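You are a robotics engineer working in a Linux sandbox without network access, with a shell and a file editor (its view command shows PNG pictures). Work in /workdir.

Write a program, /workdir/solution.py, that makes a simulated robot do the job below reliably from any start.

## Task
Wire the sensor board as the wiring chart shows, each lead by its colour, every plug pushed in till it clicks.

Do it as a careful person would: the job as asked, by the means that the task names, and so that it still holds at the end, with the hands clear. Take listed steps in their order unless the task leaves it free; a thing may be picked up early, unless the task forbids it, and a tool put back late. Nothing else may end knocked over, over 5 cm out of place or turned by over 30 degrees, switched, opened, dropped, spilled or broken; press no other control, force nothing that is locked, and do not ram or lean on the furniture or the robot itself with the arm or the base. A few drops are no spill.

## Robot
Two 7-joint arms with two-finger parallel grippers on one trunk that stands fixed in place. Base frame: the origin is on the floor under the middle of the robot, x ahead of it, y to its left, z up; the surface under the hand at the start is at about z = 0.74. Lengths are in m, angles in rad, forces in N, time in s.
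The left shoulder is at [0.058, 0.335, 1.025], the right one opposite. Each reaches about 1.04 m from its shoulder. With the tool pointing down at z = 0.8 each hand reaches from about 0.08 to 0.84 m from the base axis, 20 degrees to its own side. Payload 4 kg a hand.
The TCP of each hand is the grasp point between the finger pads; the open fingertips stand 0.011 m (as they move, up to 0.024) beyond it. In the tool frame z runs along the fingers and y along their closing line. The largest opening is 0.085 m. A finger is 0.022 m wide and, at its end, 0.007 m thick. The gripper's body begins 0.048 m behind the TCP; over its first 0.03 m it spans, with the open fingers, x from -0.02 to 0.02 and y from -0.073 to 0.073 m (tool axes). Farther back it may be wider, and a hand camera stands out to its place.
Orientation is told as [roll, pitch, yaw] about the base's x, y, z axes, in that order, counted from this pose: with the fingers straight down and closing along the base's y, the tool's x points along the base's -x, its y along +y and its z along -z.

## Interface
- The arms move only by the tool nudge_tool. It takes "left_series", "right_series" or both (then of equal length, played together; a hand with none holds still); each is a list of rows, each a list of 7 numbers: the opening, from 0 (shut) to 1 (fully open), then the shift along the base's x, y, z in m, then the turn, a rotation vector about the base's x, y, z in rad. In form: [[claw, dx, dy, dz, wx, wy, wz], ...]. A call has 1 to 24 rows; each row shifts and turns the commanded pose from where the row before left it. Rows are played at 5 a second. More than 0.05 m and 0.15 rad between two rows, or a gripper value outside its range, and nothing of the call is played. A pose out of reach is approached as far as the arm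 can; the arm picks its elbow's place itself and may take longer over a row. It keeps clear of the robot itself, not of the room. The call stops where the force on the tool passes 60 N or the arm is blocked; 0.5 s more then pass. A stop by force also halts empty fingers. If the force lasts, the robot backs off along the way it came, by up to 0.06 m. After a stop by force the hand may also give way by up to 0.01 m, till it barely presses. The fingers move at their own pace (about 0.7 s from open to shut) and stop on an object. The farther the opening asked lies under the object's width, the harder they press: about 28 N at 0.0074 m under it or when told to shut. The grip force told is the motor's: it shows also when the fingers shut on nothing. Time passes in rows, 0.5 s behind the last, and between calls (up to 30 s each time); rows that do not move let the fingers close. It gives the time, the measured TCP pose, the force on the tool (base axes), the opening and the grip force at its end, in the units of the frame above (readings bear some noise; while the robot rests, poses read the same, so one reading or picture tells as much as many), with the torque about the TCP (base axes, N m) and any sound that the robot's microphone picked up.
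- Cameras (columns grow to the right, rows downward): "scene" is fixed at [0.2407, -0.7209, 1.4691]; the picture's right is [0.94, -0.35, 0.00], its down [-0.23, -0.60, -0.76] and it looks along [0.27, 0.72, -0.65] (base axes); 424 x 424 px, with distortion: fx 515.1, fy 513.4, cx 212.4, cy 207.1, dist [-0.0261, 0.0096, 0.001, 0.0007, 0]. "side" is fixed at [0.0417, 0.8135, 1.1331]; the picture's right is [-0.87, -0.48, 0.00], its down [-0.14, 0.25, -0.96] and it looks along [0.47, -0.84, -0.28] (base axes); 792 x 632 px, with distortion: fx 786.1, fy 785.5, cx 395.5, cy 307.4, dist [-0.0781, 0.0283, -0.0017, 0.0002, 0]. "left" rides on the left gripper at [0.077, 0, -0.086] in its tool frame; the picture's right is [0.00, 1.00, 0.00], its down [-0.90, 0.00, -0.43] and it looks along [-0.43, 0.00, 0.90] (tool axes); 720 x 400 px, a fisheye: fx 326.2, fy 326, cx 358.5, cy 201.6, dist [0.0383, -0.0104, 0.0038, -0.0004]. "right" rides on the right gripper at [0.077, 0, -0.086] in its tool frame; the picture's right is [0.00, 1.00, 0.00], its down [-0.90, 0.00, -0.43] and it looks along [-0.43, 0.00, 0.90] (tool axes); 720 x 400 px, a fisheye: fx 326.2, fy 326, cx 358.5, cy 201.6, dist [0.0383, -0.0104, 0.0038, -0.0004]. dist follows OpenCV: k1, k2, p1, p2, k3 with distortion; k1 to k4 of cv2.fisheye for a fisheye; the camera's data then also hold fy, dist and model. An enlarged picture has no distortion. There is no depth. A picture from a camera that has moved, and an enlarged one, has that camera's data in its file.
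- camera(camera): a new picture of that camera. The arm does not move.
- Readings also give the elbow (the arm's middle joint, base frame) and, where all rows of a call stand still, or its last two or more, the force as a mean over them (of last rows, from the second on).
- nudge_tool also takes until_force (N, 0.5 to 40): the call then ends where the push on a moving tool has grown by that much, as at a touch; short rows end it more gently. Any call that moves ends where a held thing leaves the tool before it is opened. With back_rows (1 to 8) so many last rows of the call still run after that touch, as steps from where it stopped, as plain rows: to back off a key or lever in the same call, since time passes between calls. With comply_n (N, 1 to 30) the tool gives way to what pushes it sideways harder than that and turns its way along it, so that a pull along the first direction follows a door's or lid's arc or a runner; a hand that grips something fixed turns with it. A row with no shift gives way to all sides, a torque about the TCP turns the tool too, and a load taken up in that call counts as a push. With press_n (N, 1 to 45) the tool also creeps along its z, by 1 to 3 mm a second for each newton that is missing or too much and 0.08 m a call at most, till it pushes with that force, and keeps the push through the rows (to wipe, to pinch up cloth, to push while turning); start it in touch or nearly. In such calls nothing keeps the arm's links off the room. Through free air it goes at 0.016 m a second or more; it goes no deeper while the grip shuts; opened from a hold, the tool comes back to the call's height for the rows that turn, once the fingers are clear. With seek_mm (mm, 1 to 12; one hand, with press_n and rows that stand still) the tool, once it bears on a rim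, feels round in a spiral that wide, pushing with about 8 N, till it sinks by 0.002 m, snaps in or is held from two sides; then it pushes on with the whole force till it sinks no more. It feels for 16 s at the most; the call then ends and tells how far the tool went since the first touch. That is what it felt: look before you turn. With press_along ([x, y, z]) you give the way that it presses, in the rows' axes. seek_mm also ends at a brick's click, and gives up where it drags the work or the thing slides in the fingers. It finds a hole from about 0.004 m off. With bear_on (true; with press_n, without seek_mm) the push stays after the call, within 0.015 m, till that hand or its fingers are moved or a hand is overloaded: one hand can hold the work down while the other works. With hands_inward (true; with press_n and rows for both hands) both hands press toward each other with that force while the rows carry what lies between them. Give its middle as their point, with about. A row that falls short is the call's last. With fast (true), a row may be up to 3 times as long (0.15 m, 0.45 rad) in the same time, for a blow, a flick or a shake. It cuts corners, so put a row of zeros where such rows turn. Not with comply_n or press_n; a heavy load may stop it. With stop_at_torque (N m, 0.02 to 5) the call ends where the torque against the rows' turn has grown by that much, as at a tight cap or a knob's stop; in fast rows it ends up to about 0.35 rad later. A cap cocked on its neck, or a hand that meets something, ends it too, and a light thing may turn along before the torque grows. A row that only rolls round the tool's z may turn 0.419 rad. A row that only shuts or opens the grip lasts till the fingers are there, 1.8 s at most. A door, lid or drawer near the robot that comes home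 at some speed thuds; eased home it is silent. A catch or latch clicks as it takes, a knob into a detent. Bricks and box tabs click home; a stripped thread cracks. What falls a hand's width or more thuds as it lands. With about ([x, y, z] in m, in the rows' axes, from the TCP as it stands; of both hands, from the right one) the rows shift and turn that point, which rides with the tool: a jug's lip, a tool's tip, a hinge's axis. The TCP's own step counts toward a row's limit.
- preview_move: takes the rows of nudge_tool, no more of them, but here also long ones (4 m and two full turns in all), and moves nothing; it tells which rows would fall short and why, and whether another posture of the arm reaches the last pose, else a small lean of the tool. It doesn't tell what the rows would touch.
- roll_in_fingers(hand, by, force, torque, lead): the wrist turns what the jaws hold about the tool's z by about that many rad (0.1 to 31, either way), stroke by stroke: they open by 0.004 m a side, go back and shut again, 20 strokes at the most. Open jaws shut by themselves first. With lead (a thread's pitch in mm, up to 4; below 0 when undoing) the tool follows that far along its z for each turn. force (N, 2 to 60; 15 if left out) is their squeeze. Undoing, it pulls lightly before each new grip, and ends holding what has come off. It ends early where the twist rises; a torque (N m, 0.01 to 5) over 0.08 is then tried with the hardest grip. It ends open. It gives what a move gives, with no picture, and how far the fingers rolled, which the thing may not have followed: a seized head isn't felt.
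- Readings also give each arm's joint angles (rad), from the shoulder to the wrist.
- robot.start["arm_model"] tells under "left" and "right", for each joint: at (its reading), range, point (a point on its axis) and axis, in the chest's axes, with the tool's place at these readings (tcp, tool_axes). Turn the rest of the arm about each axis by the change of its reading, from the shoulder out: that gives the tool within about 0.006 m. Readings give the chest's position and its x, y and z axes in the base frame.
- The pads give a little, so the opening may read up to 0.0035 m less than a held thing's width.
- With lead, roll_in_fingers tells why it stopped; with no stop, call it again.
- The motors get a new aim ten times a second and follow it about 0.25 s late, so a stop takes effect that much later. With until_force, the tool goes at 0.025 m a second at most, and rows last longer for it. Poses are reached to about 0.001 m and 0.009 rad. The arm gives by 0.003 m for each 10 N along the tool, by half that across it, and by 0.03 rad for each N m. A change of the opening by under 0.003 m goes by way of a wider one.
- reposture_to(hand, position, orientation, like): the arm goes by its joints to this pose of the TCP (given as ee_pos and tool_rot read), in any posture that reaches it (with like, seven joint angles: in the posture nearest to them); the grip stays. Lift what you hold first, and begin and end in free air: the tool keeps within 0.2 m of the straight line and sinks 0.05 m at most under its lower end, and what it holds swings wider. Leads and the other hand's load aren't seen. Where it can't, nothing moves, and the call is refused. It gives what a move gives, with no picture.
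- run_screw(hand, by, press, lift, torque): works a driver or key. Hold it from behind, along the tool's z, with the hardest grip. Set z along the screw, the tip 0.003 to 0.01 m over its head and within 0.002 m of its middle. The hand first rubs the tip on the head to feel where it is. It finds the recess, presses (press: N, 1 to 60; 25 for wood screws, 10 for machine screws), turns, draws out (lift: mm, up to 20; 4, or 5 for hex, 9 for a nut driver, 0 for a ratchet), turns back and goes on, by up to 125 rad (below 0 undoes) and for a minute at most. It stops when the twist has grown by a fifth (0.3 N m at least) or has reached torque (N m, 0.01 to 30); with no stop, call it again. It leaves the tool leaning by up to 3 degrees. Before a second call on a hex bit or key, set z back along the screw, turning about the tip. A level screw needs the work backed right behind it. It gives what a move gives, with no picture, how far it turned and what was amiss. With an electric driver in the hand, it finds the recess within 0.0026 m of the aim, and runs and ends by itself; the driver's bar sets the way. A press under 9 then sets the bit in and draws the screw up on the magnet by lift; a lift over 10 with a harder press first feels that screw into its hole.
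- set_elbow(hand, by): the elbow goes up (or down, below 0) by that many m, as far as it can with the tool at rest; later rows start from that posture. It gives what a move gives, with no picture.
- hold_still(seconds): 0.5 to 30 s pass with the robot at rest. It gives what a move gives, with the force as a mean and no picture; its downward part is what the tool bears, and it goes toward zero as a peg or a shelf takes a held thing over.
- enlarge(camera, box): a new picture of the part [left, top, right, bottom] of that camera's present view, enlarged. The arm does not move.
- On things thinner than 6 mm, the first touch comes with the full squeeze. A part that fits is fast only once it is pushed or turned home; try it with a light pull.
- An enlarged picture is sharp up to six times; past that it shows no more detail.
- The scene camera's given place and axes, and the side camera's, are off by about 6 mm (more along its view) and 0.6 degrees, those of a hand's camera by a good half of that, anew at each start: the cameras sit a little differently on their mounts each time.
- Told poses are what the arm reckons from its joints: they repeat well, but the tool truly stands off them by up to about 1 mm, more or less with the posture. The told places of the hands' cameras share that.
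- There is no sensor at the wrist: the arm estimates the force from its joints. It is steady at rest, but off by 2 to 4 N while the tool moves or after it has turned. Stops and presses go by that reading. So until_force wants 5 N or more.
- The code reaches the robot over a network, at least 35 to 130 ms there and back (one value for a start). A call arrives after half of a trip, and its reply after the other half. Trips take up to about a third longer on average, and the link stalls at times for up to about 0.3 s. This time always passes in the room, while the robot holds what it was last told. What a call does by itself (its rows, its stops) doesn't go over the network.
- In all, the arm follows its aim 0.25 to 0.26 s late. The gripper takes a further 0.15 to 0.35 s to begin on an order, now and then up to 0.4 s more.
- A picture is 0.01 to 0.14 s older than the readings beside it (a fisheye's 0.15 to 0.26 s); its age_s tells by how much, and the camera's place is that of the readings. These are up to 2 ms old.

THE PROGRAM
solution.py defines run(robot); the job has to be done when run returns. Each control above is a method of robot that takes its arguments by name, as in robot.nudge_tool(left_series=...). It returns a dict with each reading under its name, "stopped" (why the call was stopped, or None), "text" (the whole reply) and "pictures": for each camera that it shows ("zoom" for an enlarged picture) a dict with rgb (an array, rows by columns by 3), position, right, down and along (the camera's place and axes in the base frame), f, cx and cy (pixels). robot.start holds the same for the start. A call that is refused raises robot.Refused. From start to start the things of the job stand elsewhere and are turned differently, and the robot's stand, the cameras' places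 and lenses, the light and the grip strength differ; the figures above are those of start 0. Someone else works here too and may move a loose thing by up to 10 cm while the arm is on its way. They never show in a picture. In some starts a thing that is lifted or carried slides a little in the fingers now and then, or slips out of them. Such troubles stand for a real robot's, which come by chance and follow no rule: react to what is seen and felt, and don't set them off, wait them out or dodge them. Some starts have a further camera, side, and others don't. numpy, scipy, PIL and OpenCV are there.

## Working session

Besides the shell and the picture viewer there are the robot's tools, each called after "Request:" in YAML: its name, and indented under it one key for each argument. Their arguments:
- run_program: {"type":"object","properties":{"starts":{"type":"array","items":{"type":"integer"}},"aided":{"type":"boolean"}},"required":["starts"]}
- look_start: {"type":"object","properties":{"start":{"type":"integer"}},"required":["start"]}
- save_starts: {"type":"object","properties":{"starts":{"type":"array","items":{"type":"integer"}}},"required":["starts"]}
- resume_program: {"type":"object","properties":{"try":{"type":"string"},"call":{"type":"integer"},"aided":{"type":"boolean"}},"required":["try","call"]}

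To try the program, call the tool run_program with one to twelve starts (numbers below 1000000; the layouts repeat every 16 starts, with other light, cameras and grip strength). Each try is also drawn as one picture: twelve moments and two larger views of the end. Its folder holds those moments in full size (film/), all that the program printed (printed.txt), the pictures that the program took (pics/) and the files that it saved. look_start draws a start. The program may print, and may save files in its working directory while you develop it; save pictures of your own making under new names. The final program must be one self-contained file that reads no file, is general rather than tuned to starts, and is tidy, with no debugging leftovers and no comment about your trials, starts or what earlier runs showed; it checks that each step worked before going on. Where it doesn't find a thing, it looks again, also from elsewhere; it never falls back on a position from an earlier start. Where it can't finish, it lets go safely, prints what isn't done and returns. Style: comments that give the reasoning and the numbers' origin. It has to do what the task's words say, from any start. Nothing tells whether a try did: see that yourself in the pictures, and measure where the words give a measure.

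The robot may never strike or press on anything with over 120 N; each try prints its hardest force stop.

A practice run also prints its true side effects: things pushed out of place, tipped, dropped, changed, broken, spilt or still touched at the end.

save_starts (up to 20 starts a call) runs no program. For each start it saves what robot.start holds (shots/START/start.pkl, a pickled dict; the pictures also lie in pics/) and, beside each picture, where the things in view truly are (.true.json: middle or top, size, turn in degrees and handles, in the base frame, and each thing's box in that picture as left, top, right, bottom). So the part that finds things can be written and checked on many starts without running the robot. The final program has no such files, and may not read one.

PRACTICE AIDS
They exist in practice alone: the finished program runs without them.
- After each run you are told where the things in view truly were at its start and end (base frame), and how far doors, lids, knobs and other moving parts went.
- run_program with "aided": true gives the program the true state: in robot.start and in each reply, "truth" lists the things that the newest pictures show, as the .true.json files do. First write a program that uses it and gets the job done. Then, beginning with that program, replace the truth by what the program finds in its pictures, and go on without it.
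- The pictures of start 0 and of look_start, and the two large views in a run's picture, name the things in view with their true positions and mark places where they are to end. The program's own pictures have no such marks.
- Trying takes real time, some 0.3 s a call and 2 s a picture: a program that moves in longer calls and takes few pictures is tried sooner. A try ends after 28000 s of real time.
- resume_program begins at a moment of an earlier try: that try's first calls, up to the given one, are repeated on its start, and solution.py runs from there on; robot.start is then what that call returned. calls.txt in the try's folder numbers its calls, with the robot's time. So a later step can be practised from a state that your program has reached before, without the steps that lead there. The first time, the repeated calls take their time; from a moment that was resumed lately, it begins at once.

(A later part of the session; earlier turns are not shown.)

```bash
cd /workdir && ls && wc -l src/*.py
```

```text
__pycache__
dev
old
pics
runs
shots
solution.py
src
start0
tmp
  124 src/a_head.py
  143 src/b_view.py
  208 src/c_board.py
  175 src/d_plug.py
  287 src/e_table.py
  204 src/f_arms.py
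  115 src/g_grip.py
  114 src/h_survey.py
  535 src/i_job.py
 1905 total
```

```bash
cd /workdir && cat src/e_table.py
```

```text
# ---------------------------------------------------------------- the table

# Gaps between fingertips and table: just clear of it, and just clear of a cable on it.
LOW_GAP, HIGH_GAP = 0.0012, 2 * CABLE_RADIUS + 0.0005


def cable_points(view, colour, area):
    """Points some 4 mm apart on the middle line of one lead in the rectified
    area (1 mm a pixel), and the line's direction at each."""
    sigma = 2.5
    mask = view.sample(view.mask(colour), area)
    rr, rc, cc = (sigma ** 2 * ndimage.gaussian_filter(mask, sigma, order=o) for o in ((2, 0), (1, 1), (0, 2)))
    # The curvature across a well seen cable is 0.48; a quarter of that will do.
    ridge = (np.hypot(2 * rc, cc - rr) - rr - cc) / 2
    angle = np.arctan2(*(cv2.GaussianBlur(part, (0, 0), 3.0) for part in (2 * rc, cc - rr))) / 2
    rows, columns = np.nonzero(ridge > 0.12)
    pixels, angle = np.c_[columns, rows], angle[rows, columns]
    across = np.c_[-np.sin(angle), np.cos(angle)]
    crest = np.flatnonzero(np.all([ridge[rows, columns] >= sample_pixels(ridge, pixels + s * across) for s in (-1, 1)], 0))
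    kept = crest[np.unique(pixels[crest] // 4, axis=0, return_index=True)[1]]
    sides = unit([area[0, 1] - area[0, 0], area[1, 0] - area[0, 0]])
    return area[rows[kept], columns[kept]], np.c_[np.cos(angle[kept]), np.sin(angle[kept])] @ sides


def links(points, axes):
    """The distances between a cable's points, and which pairs are in line with
    each other. A straight line bridges a gap, such as that under another lead."""
    apart = points[None] - points[:, None]
    length = np.linalg.norm(apart, axis=2)
    in_line = np.abs(np.einsum("ijk,ik->ij", apart, axes)) / np.maximum(length, 1e-9)
    return length, np.minimum(in_line, in_line.T) > np.interp(length, (0.008, 0.01, 0.04, 0.07), (0.5, 0.9, 0.9, 1.0))


def middle_line(points, axes):
    """The cable's points, and more of them across its gaps."""
    length, joined = links(points, axes)
    # A gap is a link whose middle is no nearer to any other point than to its ends.
    gaps = [(i, j) for i, j in np.argwhere(np.triu(joined) & (length < 0.05))
            if np.linalg.norm(points - (points[i] + points[j]) / 2, axis=1).min() > 0.45 * length[i, j]]
    return np.vstack([points] + [np.linspace(points[i], points[j], 7)[1:-1] for i, j in gaps])


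def follow(points, axes, start):
    """Along the cable from the point nearest the start: for each point the way
    there, the direction onward, and whether that is sure. A jump that is not in
    line may lead to the strand alongside, so it is made only where nothing else goes on."""
    length, joined = links(points, axes)
    first = np.linalg.norm(points - start, axis=1).argmin()
    way, before = dijkstra(length * joined, indices=first, return_predecessors=True)
    sure = np.isfinite(way)
    while not np.isfinite(way).all():
        last = np.where(np.isfinite(way), way, -1).argmax()
        landing = np.where(np.isfinite(way), np.inf, length[last]).argmin()
        joined[last, landing] = joined[landing, last] = True
        way, before = dijkstra(length * joined, indices=first, return_predecessors=True)
    behind = np.where(before[:, None] >= 0, points[before * (before >= 0)], start)
    onward = np.where(np.sum((points - behind) * axes, 1)[:, None] < 0, -axes, axes)
    return way + np.linalg.norm(points[first] - start), onward, sure


def spine(plug):
    return plug.tip - np.arange(0.002, PLUG_LENGTH, 0.004)[:, None] * plug.axis


def boot_end(plug):
    return plug.tip - PLUG_LENGTH * plug.axis


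def handle_on(plug, at):
    return Handle(plug.tip - at * plug.axis, plug.axis, PLUG_RADIUS if at > 0 else NOSE_RADIUS, at, LOW_GAP)


def opening_for(handle):
    """3.5 mm a side for a plug or its nose, which are measured to 1 mm; 5 mm for a wavy cable."""
    return 0.022 if handle.radius == PLUG_RADIUS else 0.0145


def spare_for(handle):
    """A plug can still be gripped if a finger comes to stand on a cable beside
    it, and among other cables that is worth a try with any handle."""
    if handle.risk:
        return 0.003
    return excess(HIGH_GAP - handle.gap - 0.0015) if handle.radius == PLUG_RADIUS else 0.0


def cable_handles_near(view, lead, handle):
    """Handles on the cable within 25 mm of this one and much in line with it, the nearest first."""
    near = [handle._replace(point=point, axis=axis * np.sign(axis @ handle.axis), slack=handle.slack - (point - handle.point) @ handle.axis)
            for point, axis in zip(*cable_points(view, lead.colour, square(handle.point, 0.04)))
            if abs(axis @ handle.axis) > 0.85 and np.linalg.norm(point - handle.point) < 0.025]
    near = [each for each in near if each.slack > PLUG_LENGTH + FINGER_HALF_WIDTH]
    return sorted(near, key=lambda each: np.linalg.norm(each.point - handle.point))


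def on_table(view, points):
    """The table reads about 1 and its shadows 0.6; the floor is far darker."""
    return view.sample(view.light, points) > 0.5


def off_sight_line(view, through, point):
    """How far the camera's line of sight through one point passes from another."""
    return np.linalg.norm(np.cross(point - view.origin, unit(through - view.origin)))


class Table:
    """What a picture from over each half of the table shows of the leads. seated
    gives each lead's sockets that hold a plug; phantoms are (lead, place) where a
    close look has found none."""

    def __init__(self, views, board, seated, phantoms):
        self.views, self.board, self.leads = views, board, list(seated)
        # From the rail's edge to beyond the table's, and 0.2 m past the rail's ends.
        self.area = sheet(board.point(0.42, 0.65, CABLE_Z), -board.left, board.inward, 1.3, 0.405, 0.001)
        self.plugs = {lead: self._loose_plugs(lead, sockets, [place for each, place in phantoms if each is lead])
                      for lead, sockets in seated.items()}

    def _aside(self, view, points):
        return np.abs(self.board.leftward(points) - self.board.leftward(view.origin))

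    def view_of(self, point):
        return min(self.views, key=lambda view: self._aside(view, point))

    def _sightings(self, view, lead, sockets):
        # Beyond 50 degrees to the side a plug is too distorted to tell.
        columns = self._aside(view, self.area[0]) < 1.2 * (view.origin[2] - TABLE_Z)
        for plug in find_plugs(view, lead.colour, self.area[:, columns]):
            seated = any(off_sight_line(view, body_of(plug), socket - 0.025 * self.board.inward) < 0.015 for socket in sockets)
            # One that hangs over the edge has the floor round it.
            if not seated and on_table(view, square(body_of(plug), 0.025)).mean() > 0.4:
                yield plug

    def _loose_plugs(self, lead, sockets, phantoms):
        """Crossings of a cable score up to 0.76, half covered plugs from 0.64. What
        stands in the air shifts between the two views, so agreement counts."""
        missing = len(lead.sockets) - len(sockets)
        sightings = [list(self._sightings(view, lead, sockets)) if missing else [] for view in self.views]
        rated = []
        for view, plugs, others in zip(self.views, sightings, sightings[::-1]):
            for plug in plugs:
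                agreed = any(np.linalg.norm(plug.tip - p.tip) < 0.012 and plug.axis @ p.axis > 0.9 for p in others)
                doubted = any(np.linalg.norm(body_of(plug) - place) < 0.015 for place in phantoms)
                score = plug.score + 0.15 * agreed - 0.2 * doubted
                if score > 0.72:
                    rated.append((score - 0.3 * self._aside(view, plug.tip), plug))
        kept = []
        for _, plug in sorted(rated, key=lambda pair: -pair[0]):
            if all(np.linalg.norm(body_of(plug) - body_of(p)) > 0.012 for p in kept):
                kept.append(plug)
        return kept[:missing]

    def _plug_beside(self, handle):
        axes, outer = frame(heading(yaw_of(handle.axis))), opening_for(handle) / 2 + FINGER_THICKNESS
        for plug in (p for plugs in self.plugs.values() for p in plugs):
            if handle.slack < PLUG_LENGTH and np.linalg.norm(spine(plug) - handle.point, axis=1).min() < 0.01:
                continue
            along, aside, _ = np.abs((spine(plug)[:-3] - handle.point) @ axes.T).T
            if handle.radius == NOSE_RADIUS:
                # A finger fits between two noses, so only collar and body count.
                beside = (along[3:] < FINGER_HALF_WIDTH + 0.002) & (aside[3:] < outer + PLUG_RADIUS)
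            else:
                # Up at another plug's height the finger is some 3 mm thicker.
                beside = (along < FINGER_HALF_WIDTH + PLUG_RADIUS) & (aside < outer + 0.003 + PLUG_RADIUS)
            if beside.any():
                return True
        return False

    def access(self, lead, handle, close=None):
        """The handle with its gap and risk, judged by the close view if there is
        one. The fingers may stop over cables that lie beside a plug. But one that
        passes over it may be caught between the pads, and its own plug be pulled out."""
        if self._plug_beside(handle):
            return handle._replace(risk=np.inf)
        views = [close] if close else self.views
        distance = min(np.linalg.norm(handle.point - view.origin) for view in views)
        others = [each for each in self.leads if each is not lead]
        # Up close a cable shows its full colour, and the block's glow on the table does not.
        least = 0.99 if close else 0.5

        def taken(leads, points):
            """How many more of these points, 1 mm apart, show colour than grain and blur explain."""
            shown = np.zeros(len(points), bool)
            for each in leads:
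                shown |= np.all([view.sample(view.mask(each.colour), points, 1.0) > least for view in views], 0)
            return excess(shown.sum() - 40 * distance)

        def patch(along, aside, height):
            local = grid(np.arange(*along, 0.001), np.arange(*aside, 0.001))
            return handle.point + local @ frame(handle.axis)[:2] + height * UP

        def own(along, aside):
            """The lead's own colour counts only where the handle itself cannot be what is seen."""
            points = patch(along, aside, floor)
            beside = [unit(np.cross(points - view.origin, handle.axis)) @ (handle.point - view.origin) for view in views]
            return taken([lead], points[np.abs(beside).min(0) > max(handle.radius, 0.004) + 0.0015 + 0.005 * distance])

        floor, outer = CABLE_Z - handle.point[2], opening_for(handle) / 2 + FINGER_THICKNESS + 0.001
        pads, across = (-FINGER_HALF_WIDTH - 0.001, FINGER_HALF_WIDTH + 0.001), (-outer, outer)
        if handle.radius < PLUG_RADIUS:
            # Cables hang from the sockets or arch up, and the fingers would press them down.
            clutter = own(pads, across) + max(taken(others, patch(pads, across, up)) for up in np.arange(0, 0.045, 0.008))
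        else:
            # A cable on the plug shows on its top and also round it; what the steel
            # collar mirrors does not. Collar and nose are 22 mm long, and have no colour.
            tip, back = handle.slack, pads[0] - 0.004
            halo = np.vstack([patch((back, tip), (0.0105, 0.013), 0.0), patch((back, tip), (-0.0125, -0.01), 0.0),
                              patch((tip + 0.002, tip + 0.006), (-0.011, 0.012), 0.0)])
            clutter = min(own((back - 0.01, tip), (-outer, 0)), own((back - 0.01, tip), (0, outer)))
            for each in self.leads:
                top = patch((tip - 0.017 + 0.01 * distance if each is lead else back, tip - 0.003), (-0.003, 0.004), 0.004)
                clutter += taken([each], top) * (taken([each], halo) > 0)
            if own(pads, across) or taken(others, patch(pads, across, floor)):
                handle = handle._replace(gap=HIGH_GAP)
        # A cable right across the fingers' place covers about 130 points.
        return handle._replace(risk=(clutter > 0) + clutter / 130)

    @cached_property
    def _room(self):
        area = self.area[::2, ::2]
        free = [on_table(view, area) & (view.sample(view.saturation, area) < 0.25) for view in self.views]
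        nearer = self._aside(self.views[0], area) < self._aside(self.views[1], area)
        return 0.002 * ndimage.distance_transform_edt(np.where(nearer, *free))

    def room(self, points):
        """How far these points are from any lead and from the table's edge."""
        return sample_pixels(self._room, (points - self.area[0, 0]) @ np.array([-self.board.left, self.board.inward]).T / 0.002)

    def _cable(self, lead, view):
        points, axes = cable_points(view, lead.colour, self.area)
        for plug in self.plugs[lead]:
            clear = np.linalg.norm(points[:, None] - spine(plug), axis=2).min(1) > 0.012
            points, axes = points[clear], axes[clear]
        return points, axes

    def lie(self, lead, plug):
        """Where the cable behind this plug folds back, the leads that lie on it up to
        there, and those that lie on the rest. A crossing has the upper lead's colour."""
        view = self.view_of(body_of(plug) - 0.1 * plug.axis)
        points, axes = self._cable(lead, view)
        if len(points) < 5:
            return boot_end(plug), set(), set()
        way = follow(points, axes, boot_end(plug))[0]
        fold = np.where(way < LONGEST_CABLE / 2, np.linalg.norm(points - plug.tip, axis=1), 0).argmax()
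        line = middle_line(points, axes)
        near = way[np.linalg.norm(line[:, None] - points, axis=2).argmin(1)] < way[fold]
        hidden = {each: view.sample(view.mask(each.colour), line) > 0.7 for each in self.leads if each is not lead}
        return points[fold], *({each for each in hidden if hidden[each][part].any()} for part in (near, ~near))

    def handles(self, lead, plug, anchor):
        """Where to take hold to move this plug, and where its tip is. A plug that
        is not seen (None) is taken to lie on beyond the cable's far end."""
        middle = body_of(plug) if plug else self._middle(lead)
        view = self.view_of(middle)
        points, axes = self._cable(lead, view)
        handles = [handle_on(plug, at) for at in (0.033, 0.025, 0.017, 0.04)] if plug else []
        if handles and self._plug_beside(handles[0]):
            # The pads take 8 mm of the 11 mm nose.
            handles.append(handle_on(plug, -0.003))
        if len(points) < 5:
            return handles, middle
        if plug:
            way, onward, followed = follow(points, axes, boot_end(plug))
            slack, toward, end = way + PLUG_LENGTH, -onward, plug.tip
        else:
            known = [boot_end(each) for each in self.plugs[lead]]
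            start = anchor if anchor is not None else (known + [points[self.board.front(points).argmin()]])[0]
            way, toward, followed = follow(points, axes, view.on_plane(view.project(start), CABLE_Z * UP, UP))
            slack = max(CABLE_LENGTH, way[followed].max()) - way + PLUG_LENGTH
            last = np.where(slack > 0, way, 0).argmax()
            end = points[last] + slack[last] * toward[last]
            inside = self.board.front(points) < TABLE_DEPTH - 0.005
            if inside.any() and not inside[np.where(followed, way, 0).argmax()]:
                # A tail that hangs over the edge slides back unless all of it is drawn up.
                end = points[np.where(inside & followed, way, 0).argmax()]
                slack = LONGEST_CABLE - way + PLUG_LENGTH
        # The pads stay behind the boot, and on the table.
        good = (slack > PLUG_LENGTH + FINGER_HALF_WIDTH) & (self.board.front(points) > 0.03)
        good &= np.array([on_table(view, square(point, 0.015)).mean() > 0.7 for point in points], bool)
        # A stretch that is in the air shows elsewhere in the other view.
        lying = np.all([each.sample(cv2.dilate(each.mask(lead.colour), disc(5)), points, 1.0) > 0.2 for each in self.views], 0)
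        risk = 2.0 - followed - lying
        return handles + [Handle(points[i], toward[i], CABLE_RADIUS, slack[i], 0.0, risk[i]) for i in np.flatnonzero(good)], end

    def _middle(self, lead):
        weight = sum(view.sample(view.mask(lead.colour), self.area[::3, ::3]) for view in self.views) + 1e-9
        return np.average(self.area[::3, ::3].reshape(-1, 3), 0, weight.ravel())
```

```bash
cd /workdir && cat src/i_job.py
```

```text
# ---------------------------------------------------------------- the job

# Ten plugs need ten steps; the rest is for clearing the way and for setbacks.
MOST_STEPS = 80
# If this many of the best poses are out of reach, the others will be too.
MOST_PREVIEWS = 12
# A plugged cable lies in a loop that reaches this far from the board.
LOOP_DEPTH = 0.27
# A latch takes at about 13 N, and the force reading may be off by 8 N. The arm
# gives under that push, so it aims this far beyond the plug's seat.
PUSH, OVERTRAVEL = 22.0, 0.017
# A latch lets go at 12 N; a loose lead that is dragged needs far less than this.
TUG = 8.0
# Held this high by one plug, a lead hangs clear of the table.
HOIST = 0.71
# At that height the hand gets this far from its shoulder, seen from above.
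HOIST_REACH = 0.68
# Camera places for the overview, as (before the board, to the hand's side). From
# 0.41 m up each shows half the table from its front edge to the rail.
LOOKOUTS = ((0.32, 0.16), (0.28, 0.24), (0.3, 0.15))


def beyond_hoist(hand, points):
    return excess(np.linalg.norm((points - mirrored(SHOULDER, hand))[..., :2], axis=-1) - HOIST_REACH)


class Job:
    """Looks over the table, does the most fitting step, and looks again. A step
    either plugs one plug in or shifts one to where it can be gripped."""

    def __init__(self, arms, survey):
        self.arms, self.board, self.leads, self.sockets = arms, survey.board, survey.leads, survey.sockets
        self.table = None
        # For each socket that holds its plug: the hand and the pose that clicked it home.
        self.plugged = {}
        # Since leads were last moved: 1 for each failed try to push a plug home, 2 for a good one.
        self.pressed = Counter()
        self.holding = {}
        # As (lead, place): where a step was begun in vain, and where no plug was after all.
        self.balked, self.phantoms = [], []
        # Steps since a lead's last plug went in, and setbacks in a row.
        self.detours = Counter()
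        self.setbacks = 0

    def open_sockets(self):
        return [name for name in self.sockets if name not in self.plugged]

    def free_sockets(self, lead):
        return [name for name in lead.sockets if name not in self.plugged]

    def seated(self, lead=None):
        return [self.sockets[name] for name in self.plugged if lead is None or name in lead.sockets]

    def anchor(self, lead):
        """Where the cable leaves the lead's seated plug, if it has one."""
        for socket in self.seated(lead):
            return socket - (PLUG_LENGTH - SEATED_DEPTH) * self.board.inward
        return None

    # ---- looking

    def look_over(self):
        """After a setback the table is seen from elsewhere."""
        arms, board, views = self.arms, self.board, []
        front, aside = LOOKOUTS[self.setbacks % len(LOOKOUTS)]
        for hand in sorted(HANDS, key=lambda h: SIDE[h] * board.leftward(arms.pose(h)[0])):
            arms.flip(hand)
            place = board.point(front, aside * SIDE[hand], TABLE_Z + 0.41)
            arms.move(hand, camera_pose(place, tool_rot(board.yaw)), opening=MAX_OPENING, settle=True)
            views.append(arms.look(hand))
        self.table = Table(views, board, {lead: self.seated(lead) for lead in self.leads}, self.phantoms)

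    def check_seated(self):
        """Look closely at the block and at each side's devices, and forget the plugs that have come out."""
        arms, board = self.arms, self.board
        for left in (DEVICES_AT, 0.0, -DEVICES_AT):
            near = [(lead, name) for lead in self.leads for name in lead.sockets if name in self.plugged
                    and abs(board.leftward(self.sockets[name]) - left) <= DEVICES_AT / 2]
            hand = HANDS[int(board.point(0, left, 0)[1] < 0)]
            if near:
                look_at_face(arms, hand, board, left)
            for lead, name in near:
                if not shows_plugged(arms.zoom(hand, self.sockets[name], 150), board, lead, self.sockets[name]):
                    print(f"{lead.name}: has come out of {name}.")
                    del self.plugged[name]

    # ---- choosing; a cost of 1 is about the bother of one more step

    def lead_cost(self, lead):
        """A begun lead is finished first. Then comes the lead most at risk: near the
        board the seated plugs will bar the way to it, and near the table's edge it
        may be pushed off. It waits if its loop would lie on other leads' plugs."""
        board, plugs = self.board, self.table.plugs
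        if len(self.free_sockets(lead)) == 1:
            return 0.7 * self.detours[lead] - 8
        right, left = sorted(board.leftward(self.sockets[name]) for name in lead.sockets)
        covered = sum(excess(LOOP_DEPTH - board.front(plug.tip)) for each in self.leads if each is not lead
                      for plug in plugs[each] if right - 0.04 < board.leftward(body_of(plug)) < left + 0.04)
        fronts = [board.front(body_of(plug)) for plug in plugs[lead]] or [0.2]
        return self.detours[lead] + 30 * min(max(fronts), 2 * (TABLE_DEPTH + 0.02 - max(fronts))) + 9 * covered

    def doubt(self, lead, point):
        return sum(each is lead and np.linalg.norm(place - point) < 0.02 for each, place in self.balked)

    def choices(self, lead):
        """(cost, step) for all that may be done for this lead. A step returns
        False if it proves out of reach before it begins."""
        free = self.free_sockets(lead)
        loose = self.table.plugs[lead]
        # Shifting grows dearer each time, so that a doubtful grip gets its close look in the end.
        shift_cost = 3.0 + 0.4 * self.detours[lead]
        if len(loose) < len(free):
            yield shift_cost + 1, partial(self.shift, lead, None)
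        landings = {(hand, name): self.landing(hand, lead, name) for hand in HANDS for name in free}
        for plug in loose:
            burden, foot = self.extraction(lead, plug)
            yield burden + shift_cost + 0.5 * self.doubt(lead, body_of(plug)), partial(self.shift, lead, plug)
            way = way_in(self.board, self.seated(), handle_on(plug, GRIPS_AT[0]))
            if way is None:
                continue
            poses, handle = way
            held = into_tool(plug_at(handle), poses[-1])
            crowded = all(self.table.access(lead, handle_on(plug, at)).risk for at in GRIPS_AT)
            cost = burden + 3 * crowded + 4 * self.doubt(lead, body_of(plug)) + 0.7 * (len(poses) > 1)
            for (hand, name), (bother, landing) in landings.items():
                roll = self.roll_for(hand, held, self.sockets[name])
                home = holding_pose(held, self.sockets[name], self.board.yaw, roll)
                effort = max(strain(hand, poses[0]), strain(hand, poses[-1])) + strain(hand, home) + 2 * abs(roll)
                flight = None
                if foot is not None:
                    short = beyond_hoist(hand, foot)
                    bother += short * (4 + 8 * burden)
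                    flight = foot - short * self.board.left * np.sign(foot[1] - SIDE[hand] * SHOULDER[1]), landing
                if effort < 4:
                    nearness = 0.1 * abs(self.sockets[name][1] - SIDE[hand] * SHOULDER[1])
                    yield cost + bother + 0.5 * effort + nearness, partial(self.plug_in, hand, lead, plug, name, flight)

    def extraction(self, lead, plug):
        """The cost of taking a wholly loose lead by this plug, and the place over which
        it is then hoisted; none if it stays low. The cable keeps its fold, which is a
        hook: hoisted from under a loose lead, it may fling that off the table. So the
        plug's strand should lie on top and be peeled back to over the fold; the
        other strand then slides out lengthwise."""
        if len(self.free_sockets(lead)) < 2:
            return 0.0, None
        fold, on_strand, on_rest = self.table.lie(lead, plug)
        unplugged = {each for each in self.leads if not self.seated(each)}
        if on_strand & unplugged or on_strand and on_rest & unplugged:
            return 8.0, None
        # Peeled back over a plugged lead, the strand would wind round it.
        foot = body_of(plug) if on_strand else fold
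        foot = self.board.point(np.clip(self.board.front(foot), 0.13, 0.19), np.clip(self.board.leftward(foot), -0.48, 0.48), TABLE_Z)
        return 0.5 * bool(on_strand) + 2.5 * bool(on_rest & unplugged), foot

    def awkwardness(self, tips, axes, sockets):
        """The cost of plugs lying so, if one of these sockets is to have them. The
        fingers want 30 mm round a plug, and the hand 100 mm to the board."""
        board = self.board
        points = tips - np.array([0.005, BODY_AT, PLUG_LENGTH])[:, None, None] * axes
        cost = 40 * excess(0.03 - self.table.room(points)).sum(0)
        cost += 15 * (excess(0.1 - board.front(points)) + excess(board.front(points) - 0.26)).sum(0)
        able = [hand for hand in HANDS for socket in sockets
                if strain_at(hand, socket + 0.32 * UP - 0.09 * board.inward, board.yaw) < 1] or HANDS
        wrists = points[1] + 0.32 * UP - 0.06 * axes
        return cost + np.min([strain_at(hand, wrists, np.arctan2(axes[:, 1], axes[:, 0])) for hand in able], 0)

    def landing(self, hand, lead, name):
        """Where the lead's other plug is set down on the way to this socket, and
        what that costs; nowhere if it is seated already."""
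        rest = [self.sockets[each] for each in self.free_sockets(lead) if each != name]
        if not rest:
            return 0.0, None
        board, socket = self.board, self.sockets[name]
        spots = np.array([board.point(*place, LYING_Z) for place in grid((0.13, 0.16), np.arange(-0.5, 0.51, 0.02))])
        away = (spots - socket) * [1, 1, 0]
        # From 0.5 m off the cable comes to lie nearly straight; nearer it would coil.
        cost = 7 * np.abs(np.linalg.norm(away, axis=1) - 0.5) + 0.2 * self.awkwardness(spots, unit(away), rest)
        cost += 3 * np.linalg.norm(spots - rest[0], axis=1)
        cost += 15 * beyond_hoist(hand, spots)
        for plug in (plug for each in self.leads if each is not lead for plug in self.table.plugs[each]):
            cost += 8 * excess(0.12 - np.linalg.norm(spots - 0.06 * unit(away) - body_of(plug), axis=1))
        return cost.min() - 0.7, spots[cost.argmin()]

    def roll_for(self, hand, held, socket):
        """The plug is round, so the hand may lean about it toward its own
        shoulder; this brings far sockets within comfortable reach."""
        for roll in np.arange(0, 0.41, 0.1) * -SIDE[hand]:
            if strain(hand, holding_pose(held, socket, self.board.yaw, roll)) < 0.5:
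                break
        return roll

    # ---- taking hold

    def hover(self, hand, lead, pose, handle):
        """From 55 mm over the grip, and 36 mm open, the camera sees where the fingers
        will land. Things may have been moved since the overview, so only this
        picture is trusted."""
        self.balked.append((lead, handle.point))
        self.arms.move(hand, raised(pose, 0.14), raised(pose, 0.055), opening=0.036, settle=True)
        return self.arms.zoom(hand, handle.point, 220)

    def measure(self, lead, plug, view):
        measured = fit_lying_plug(view, lead.colour, plug)
        if measured is None:
            self.phantoms.append((lead, body_of(plug)))
            raise Setback(f"no plug of {lead.name} is plainly there")
        return measured

    def clearest(self, lead, handles, view, patience):
        """The first of the handles that the fingers can take most freely. Once
        that many steps (patience) have not helped, more is risked with each."""
        best = min((self.table.access(lead, each, view) for each in handles), key=lambda h: (h.risk, h.gap), default=None)
        if best is None or best.risk > 0.7 * excess(self.detours[lead] - patience):
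            raise Setback(f"{lead.name} has no room for the fingers there")
        return best

    def descend(self, hand, pose, opening, spare=0.0):
        """Ending 2.5 mm short, or that much (spare) more, does no harm."""
        arms = self.arms
        arms.grip(hand, opening)
        arms.move(hand, raised(pose, 0.022), step=0.015)
        stopped = arms.feel(hand, pose[0] - arms.pose(hand)[0], 12.0, 0.005)
        short = arms.pose(hand)[0][2] - pose[0][2]
        if short > 0.0025 + spare:
            raise Setback("the fingers met something on their way down")
        if stopped and spare:
            arms.move(hand, raised(arms.pose(hand), 0.0006))

    def squeeze(self, hand, lead, handle, spare=0.0):
        """Pads give up to 3.5 mm: a plug reads 14 to 15 mm, a cable 1 to 5."""
        self.arms.grip(hand, 0.0)
        width = self.arms.width(hand)
        if not -0.0035 < width - 2 * handle.radius < 0.0012 + spare:
            raise Setback(f"the fingers shut to {1000 * width:.1f} mm on {lead.name}")
        self.holding[hand] = lead

    def drawn_back(self, pose, axis, *distances):
        """The first move with a lead in the fingers. Drawn back, a plug slips out from
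        under what lies or hangs over it; lifted at once, it would take that along."""
        for back in distances:
            drawn = pose[0] - back * axis + 0.01 * UP, pose[1]
            if self.board.front(drawn[0]) < 0.32 and clearance(self.board, self.seated(), drawn, CAGE) > 0.005:
                return drawn
        return raised(pose, 0.01)

    def let_go(self, hand):
        """Open by 3 mm a side, which keeps off the next port's plug, and draw back."""
        arms = self.arms
        if arms.opening[hand] < NARROW:
            arms.grip(hand, arms.width(hand) + 0.0065)
        self.holding.pop(hand, None)
        tcp, rot = arms.pose(hand)
        clear = tcp - 0.05 * rot[:, 2]
        arms.move(hand, (clear, rot), (clear - 0.02 * self.board.inward + 0.08 * UP, rot), step=0.025)

    # ---- plugging in

    def way_to_socket(self, hand, held, grip, socket, flight):
        """From the grip to 60 mm before the socket and 15 mm over it, where the
        camera sees the socket beyond the plug's nose."""
        board, roll = self.board, self.roll_for(hand, held, socket)
        over = holding_pose(held, socket - 0.075 * board.inward + 0.045 * UP, board.yaw, roll)
        before = holding_pose(held, socket - 0.06 * board.inward + 0.015 * UP, board.yaw, roll)
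        # The nose stands 23 mm beyond the pads.
        drawn = self.drawn_back(grip, out_of_tool(held, grip).axis, 0.025)
        up = raised(drawn, 0.07)
        way = [drawn, up]
        start, end = board.front(up[0]), board.front(over[0])
        if flight is not None:
            # A lead that lies under another would be hooked round it when its plugs are
            # carried back over it. So it is lifted out whole and laid down on top.
            foot, landing = flight
            way += [aloft(hand, up[0] + 0.35 * (foot - up[0]), 0.22), aloft(hand, foot, 0.36), aloft(hand, foot, HOIST),
                    aloft(hand, landing, HOIST), aloft(hand, landing + 0.75 * (over[0] - landing), 0.42)]
        elif start > 0.21:
            # Turning swings the stiff cable out behind, so near the table's edge the turn waits.
            way.append((up[0] + (over[0] - up[0]) * (start - 0.19) / (start - end), up[1]))
        return way + [over, before]

    def plug_in(self, hand, lead, plug, name, flight):
        arms, board, socket = self.arms, self.board, self.sockets[name]
        first = handle_on(plug, GRIPS_AT[0])
        poses, handle = way_in(board, self.seated(), first)
        held = into_tool(plug_at(handle), poses[-1])
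        pushed = holding_pose(held, socket + 0.025 * board.inward, board.yaw, self.roll_for(hand, held, socket))
        arms.park(other(hand))
        if not arms.can_reach(hand, raised(poses[0], 0.14), *poses, *self.way_to_socket(hand, held, poses[-1], socket, flight), pushed):
            return False
        view = self.hover(hand, lead, poses[0], first)
        plug = self.measure(lead, plug, view)
        way = way_in(board, self.seated(), self.clearest(lead, [handle_on(plug, at) for at in GRIPS_AT], view, 6))
        if way is None:
            raise Setback(f"a plug of {lead.name} lies too near the board")
        poses, handle = way
        if len(poses) == 1:
            self.descend(hand, poses[0], opening_for(handle), spare_for(handle))
        else:
            self.descend(hand, poses[0], NARROW)
            arms.grip(hand, CAGE)
            arms.move(hand, *poses[1:], step=0.008, turn=0.08)
        self.squeeze(hand, lead, handle)
        held = into_tool(plug_at(handle), arms.pose(hand))
        arms.move(hand, *self.way_to_socket(hand, held, arms.pose(hand), socket, flight), step=0.028, turn=0.12, settle=True)
        self.insert(hand, lead, name, held)
        self.plugged[name] = hand, arms.pose(hand)
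        self.balked, self.phantoms = ([entry for entry in each if entry[0] is not lead] for each in (self.balked, self.phantoms))
        self.detours[lead] = 0
        print(f"{lead.name}: clicked into {name}.")
        self.let_go(hand)
        return True

    def insert(self, hand, lead, name, held):
        arms, board, socket = self.arms, self.board, self.sockets[name]
        aim = socket
        # A socket forgives about 1.7 mm. The nose's height is what one camera tells
        # least well, so after two misses the aim goes higher, then lower.
        for higher in (0.0, 0.0, 0.0014, -0.0014):
            pose = arms.pose(hand)
            guess = out_of_tool(held, pose)
            view = arms.zoom(hand, guess.tip - 0.012 * board.inward, 150)
            # The plug may have slid or tipped in the fingers, or be gone.
            plug = fit_held_plug(view, lead.colour, guess)
            if arms.width(hand) < 0.011 or plug.score < 0.5:
                raise Setback(f"the plug of {lead.name} is not squarely in the fingers")
            held = into_tool(plug, pose)
            # Seen in the same picture as the plug, the socket shares the camera's error.
            aim = next((point for point, _ in find_sockets(view, board, socket, 0.005, 0.005)), aim)
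            roll = self.roll_for(hand, held, socket)

            def at(front, up=0.0):
                return holding_pose(held, aim - front * board.inward + (higher + up) * UP, board.yaw, roll)

            if clearance(board, [], at(-SEATED_DEPTH), CAGE) < 0.003:
                raise Setback(f"the plug of {lead.name} is held so that the hand would meet the board")
            arms.move(hand, at(0.02, 0.012), at(0.005), step=0.012)
            arms.heard("snap", "click")
            arms.feel(hand, at(-SEATED_DEPTH - OVERTRAVEL)[0] - arms.pose(hand)[0], PUSH)
            if arms.heard("snap", "click"):
                return
            arms.move(hand, at(0.02), at(0.06, 0.015), step=0.012, settle=True)
        raise Setback(f"the plug of {lead.name} did not click into {name}")

    # ---- shifting a plug that is covered, crowded, out of reach or over the edge

    def shift(self, lead, plug):
        arms, board, table = self.arms, self.board, self.table
        handles, end = table.handles(lead, plug, self.anchor(lead))
        options = []
        for handle in handles:
            cost = 8 * handle.slack + 2 * (self.doubt(lead, handle.point) + handle.risk + table.access(lead, handle).risk)
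            for facing in (1, -1):
                pose = pinch(handle, facing)
                if np.isfinite(cost) and clearance(board, self.seated(), pose, opening_for(handle)) > 0.006:
                    options += [(cost + 0.3 * (facing < 0) + strain(hand, pose), handle, facing, hand)
                                for hand in HANDS if strain(hand, pose) < 2]
        for _, handle, facing, hand in sorted(options, key=lambda option: option[0])[:MOST_PREVIEWS]:
            pose = pinch(handle, facing)
            arms.park(other(hand))
            if arms.can_reach(hand, raised(pose, 0.14), pose):
                break
        else:
            return False
        view = self.hover(hand, lead, pose, handle)
        if handle.slack < PLUG_LENGTH:
            near = [handle_on(self.measure(lead, plug, view), handle.slack)]
        else:
            near = cable_handles_near(view, lead, handle)
        near = [each for each in near if clearance(board, self.seated(), pinch(each, facing), opening_for(each)) > 0.002]
        handle = self.clearest(lead, near, view, 1)
        self.descend(hand, pinch(handle, facing), opening_for(handle), spare_for(handle))
        # Another cable may come along, since the pull on it is watched.
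        self.squeeze(hand, lead, handle, 2 * CABLE_RADIUS * bool(handle.risk))
        self.lay_down(hand, lead, handle, end, partial(pinch, facing=facing))
        print(f"{lead.name}: shifted by a hold {1000 * handle.slack:.0f} mm from its tip.")
        return True

    def resting_spots(self, lead, handle, end, lift):
        """Where to lay the handle so that its plug comes to lie in the open, best
        first, each with the highest point of the way there. end is where the plug is."""
        board, steps = self.board, np.arange(-0.26, 0.27, 0.02)
        dragged = handle.slack > STIFF_LENGTH
        moves = grid(steps, steps, [0.0] if dragged else np.arange(-1.5, 1.6, 0.3))
        shifts, yaws = moves * [1, 1, 0], yaw_of(handle.axis) + moves[:, 2]
        spots, facing = handle.point + shifts, np.c_[np.cos(yaws), np.sin(yaws), 0 * yaws]
        cost = 4 * np.linalg.norm(shifts, axis=1) + 0.5 * np.abs(moves[:, 2])
        if dragged:
            # The plug only follows once the cable is taut, straight toward the hand.
            # The last part is laid down on the move, so that it stays straight.
            tails = (end - spots) * [1, 1, 0] + 1e-6
            axes, tops = unit(tails), spots - 0.4 * shifts + lift * UP
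            cost += 40 * excess(handle.slack + 0.05 - np.linalg.norm(tails, axis=1))
        else:
            # A cable that is pushed back springs forward again.
            axes, tops = facing, spots + lift * UP
            cost += 3 * excess(-shifts @ handle.axis)
        cost += self.awkwardness(spots + handle.slack * axes, axes, [self.sockets[name] for name in self.free_sockets(lead)])
        cost += 40 * excess(0.03 - self.table.room(spots))
        allowed = (board.front(spots) > 0.07) & (board.front(spots) < 0.29) & (np.abs(board.leftward(spots)) < 0.5)
        anchor = self.anchor(lead)
        if anchor is not None:
            # A seated plug pops out at 12 N, so its cable keeps 50 mm of slack.
            reach = max(CABLE_LENGTH + PLUG_LENGTH - handle.slack - 0.05, np.linalg.norm(handle.point - anchor))
            allowed &= np.linalg.norm([spots - anchor, tops - anchor], axis=2).max(0) < reach
        return ((handle._replace(point=spots[i], axis=facing[i]), tops[i]) for i in np.argsort(cost) if allowed[i])

    def lay_down(self, hand, lead, handle, end, pose_for):
        """Carry the handle to a good spot, high enough that its plug clears other leads."""
        arms, board = self.arms, self.board
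        # Neither end of the cable is lifted by much more than half its length.
        lift = np.clip(0.065 + 0.5 * min(handle.slack - PLUG_LENGTH, CABLE_LENGTH - handle.slack), 0.065, 0.17)
        down = pose_for(handle)
        drawn = self.drawn_back(arms.pose(hand), handle.axis, np.clip(handle.slack - 0.01, 0.0, 0.06), 0.025)
        way = [drawn, raised(drawn, 0.055)]
        poses = ((pose_for(spot), top - spot.point) for spot, top in self.resting_spots(lead, handle, end, lift))
        fit = ((pose, rise) for pose, rise in poses if strain(hand, pose) < 1.5 and clearance(board, self.seated(), pose, NARROW) > 0.01
               and abs(tool_angles(hand, pose[1])[0] - arms.angles(hand)[0]) < 2)
        for pose, rise in islice(fit, 0, 3 * MOST_PREVIEWS, 3):
            if arms.can_reach(hand, way[-1], (pose[0] + rise, pose[1]), pose):
                way, down = way + [(pose[0] + rise, pose[1])], pose
                break
        # As the arm sets off its force reading jumps, so the first 5 mm are not watched.
        arms.move(hand, (arms.pose(hand)[0] + 0.005 * unit(drawn[0] - arms.pose(hand)[0] + 0.02 * UP), drawn[1]))
        if arms.tow(hand, way + [raised(down, 0.02)], TUG):
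            arms.feel(hand, -0.018 * UP, 10.0)
        else:
            # The cable is caught on another lead. Slacken it by 30 mm and lay it down there.
            print(f"{lead.name}: is caught, and is laid down early.")
            tcp, rot = arms.pose(hand)
            back = (pose_for(handle)[0] - tcp) * [1, 1, 0]
            arms.move(hand, (tcp + back * 0.03 / max(np.linalg.norm(back), 0.03), rot), step=0.015)
            arms.feel(hand, (down[0][2] + 0.002 - tcp[2]) * UP, 10.0, 0.01)
        self.let_go(hand)

    def recover(self):
        """After a setback: lay down what is still held, and lift the hands clear."""
        arms, board = self.arms, self.board
        for hand in HANDS:
            tcp, rot = arms.pose(hand)
            lead = self.holding.pop(hand, None)
            if lead is not None and arms.width(hand) > 0.001 and tcp[2] > TABLE_Z + 0.04:
                tcp = tcp - excess(0.12 - board.front(tcp)) * board.inward
                arms.move(hand, (tcp, rot), step=0.015)
                handle = Handle(np.r_[tcp[:2], LYING_Z], heading(tool_angles(hand, rot)[0]), PLUG_RADIUS, GRIPS_AT[0], LOW_GAP)
                self.lay_down(hand, lead, handle, None, plug_grip)
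            elif tcp[2] < TABLE_Z + 0.2:
                self.let_go(hand)

    # ---- the whole

    def advance(self):
        """Look over the table and do the cheapest step that is within reach."""
        self.look_over()
        choices = [(self.lead_cost(lead) + cost, lead, step) for lead in self.leads if self.free_sockets(lead)
                   for cost, step in self.choices(lead)]
        for _, lead, step in sorted(choices, key=lambda choice: choice[0]):
            self.detours[lead] += 1
            if step():
                return
            self.detours[lead] -= 1
        raise Setback("no loose plug or cable is seen within reach")

    def push_home(self, name):
        """Take a plug in its socket again and push till it stops. The grip is 6 mm
        farther back than before, so that the fingers stay off the board, and
        6 mm deeper, since a plug that stands out sags."""
        arms, board = self.arms, self.board
        hand, (tcp, rot) = self.plugged[name]
        pose = tcp + 0.006 * (rot[:, 2] - board.inward), rot
        self.pressed[name] += 1
        arms.park(other(hand))
        arms.move(hand, raised(pose, 0.14), raised(pose, 0.055), opening=NARROW)
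        self.descend(hand, pose, NARROW)
        arms.grip(hand, 0.0)
        if arms.width(hand) < 0.011 or not arms.feel(hand, (0.006 + OVERTRAVEL) * board.inward, PUSH):
            raise Setback(f"the plug in {name} could not be pushed home")
        self.pressed[name] += 1
        self.let_go(hand)

    def finish(self):
        """A tug by a later lead can draw a plug out by a few mm, without a sound and
        too little to be seen for sure. So each is pushed home once more."""
        self.check_seated()
        if not self.open_sockets():
            for name in sorted(self.plugged, key=lambda name: (self.plugged[name][0], -self.sockets[name][1])):
                if self.pressed[name] < 2:
                    self.push_home(name)
            self.check_seated()
        return not self.open_sockets()

    def wire(self):
        """True once every plug has clicked and is seen in its socket."""
        for _ in range(MOST_STEPS):
            try:
                if self.setbacks:
                    self.recover()
                # A latch that lets go is heard to pop.
                if self.arms.heard("pop"):
                    self.check_seated()
                if self.open_sockets():
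                    self.pressed.clear()
                    self.advance()
                elif self.finish():
                    return True
                self.setbacks = 0
            except (*SETBACKS, self.arms.robot.Refused) as setback:
                print(f"Setback: {setback}.")
                self.setbacks += 1
        return False

    def withdraw(self):
        """Leave nothing in the fingers, and both hands well clear of the work."""
        for action in (self.recover, *(partial(self.arms.park, hand) for hand in HANDS)):
            try:
                action()
            except (*SETBACKS, self.arms.robot.Refused) as trouble:
                print(f"While withdrawing: {trouble}.")


def run(robot):
    arms = Arms(robot)
    survey = Survey(arms)
    try:
        survey.make()
    except (GiveUp, *SETBACKS, robot.Refused) as trouble:
        print(f"Nothing is wired: {trouble}.")
        return
    job = Job(arms, survey)
    done = job.wire()
    job.withdraw()
    if done:
        print("All leads are plugged in.")
    else:
        print("Not done: " + ", ".join(job.open_sockets() or ["the last check of the plugs"]) + ".")
```

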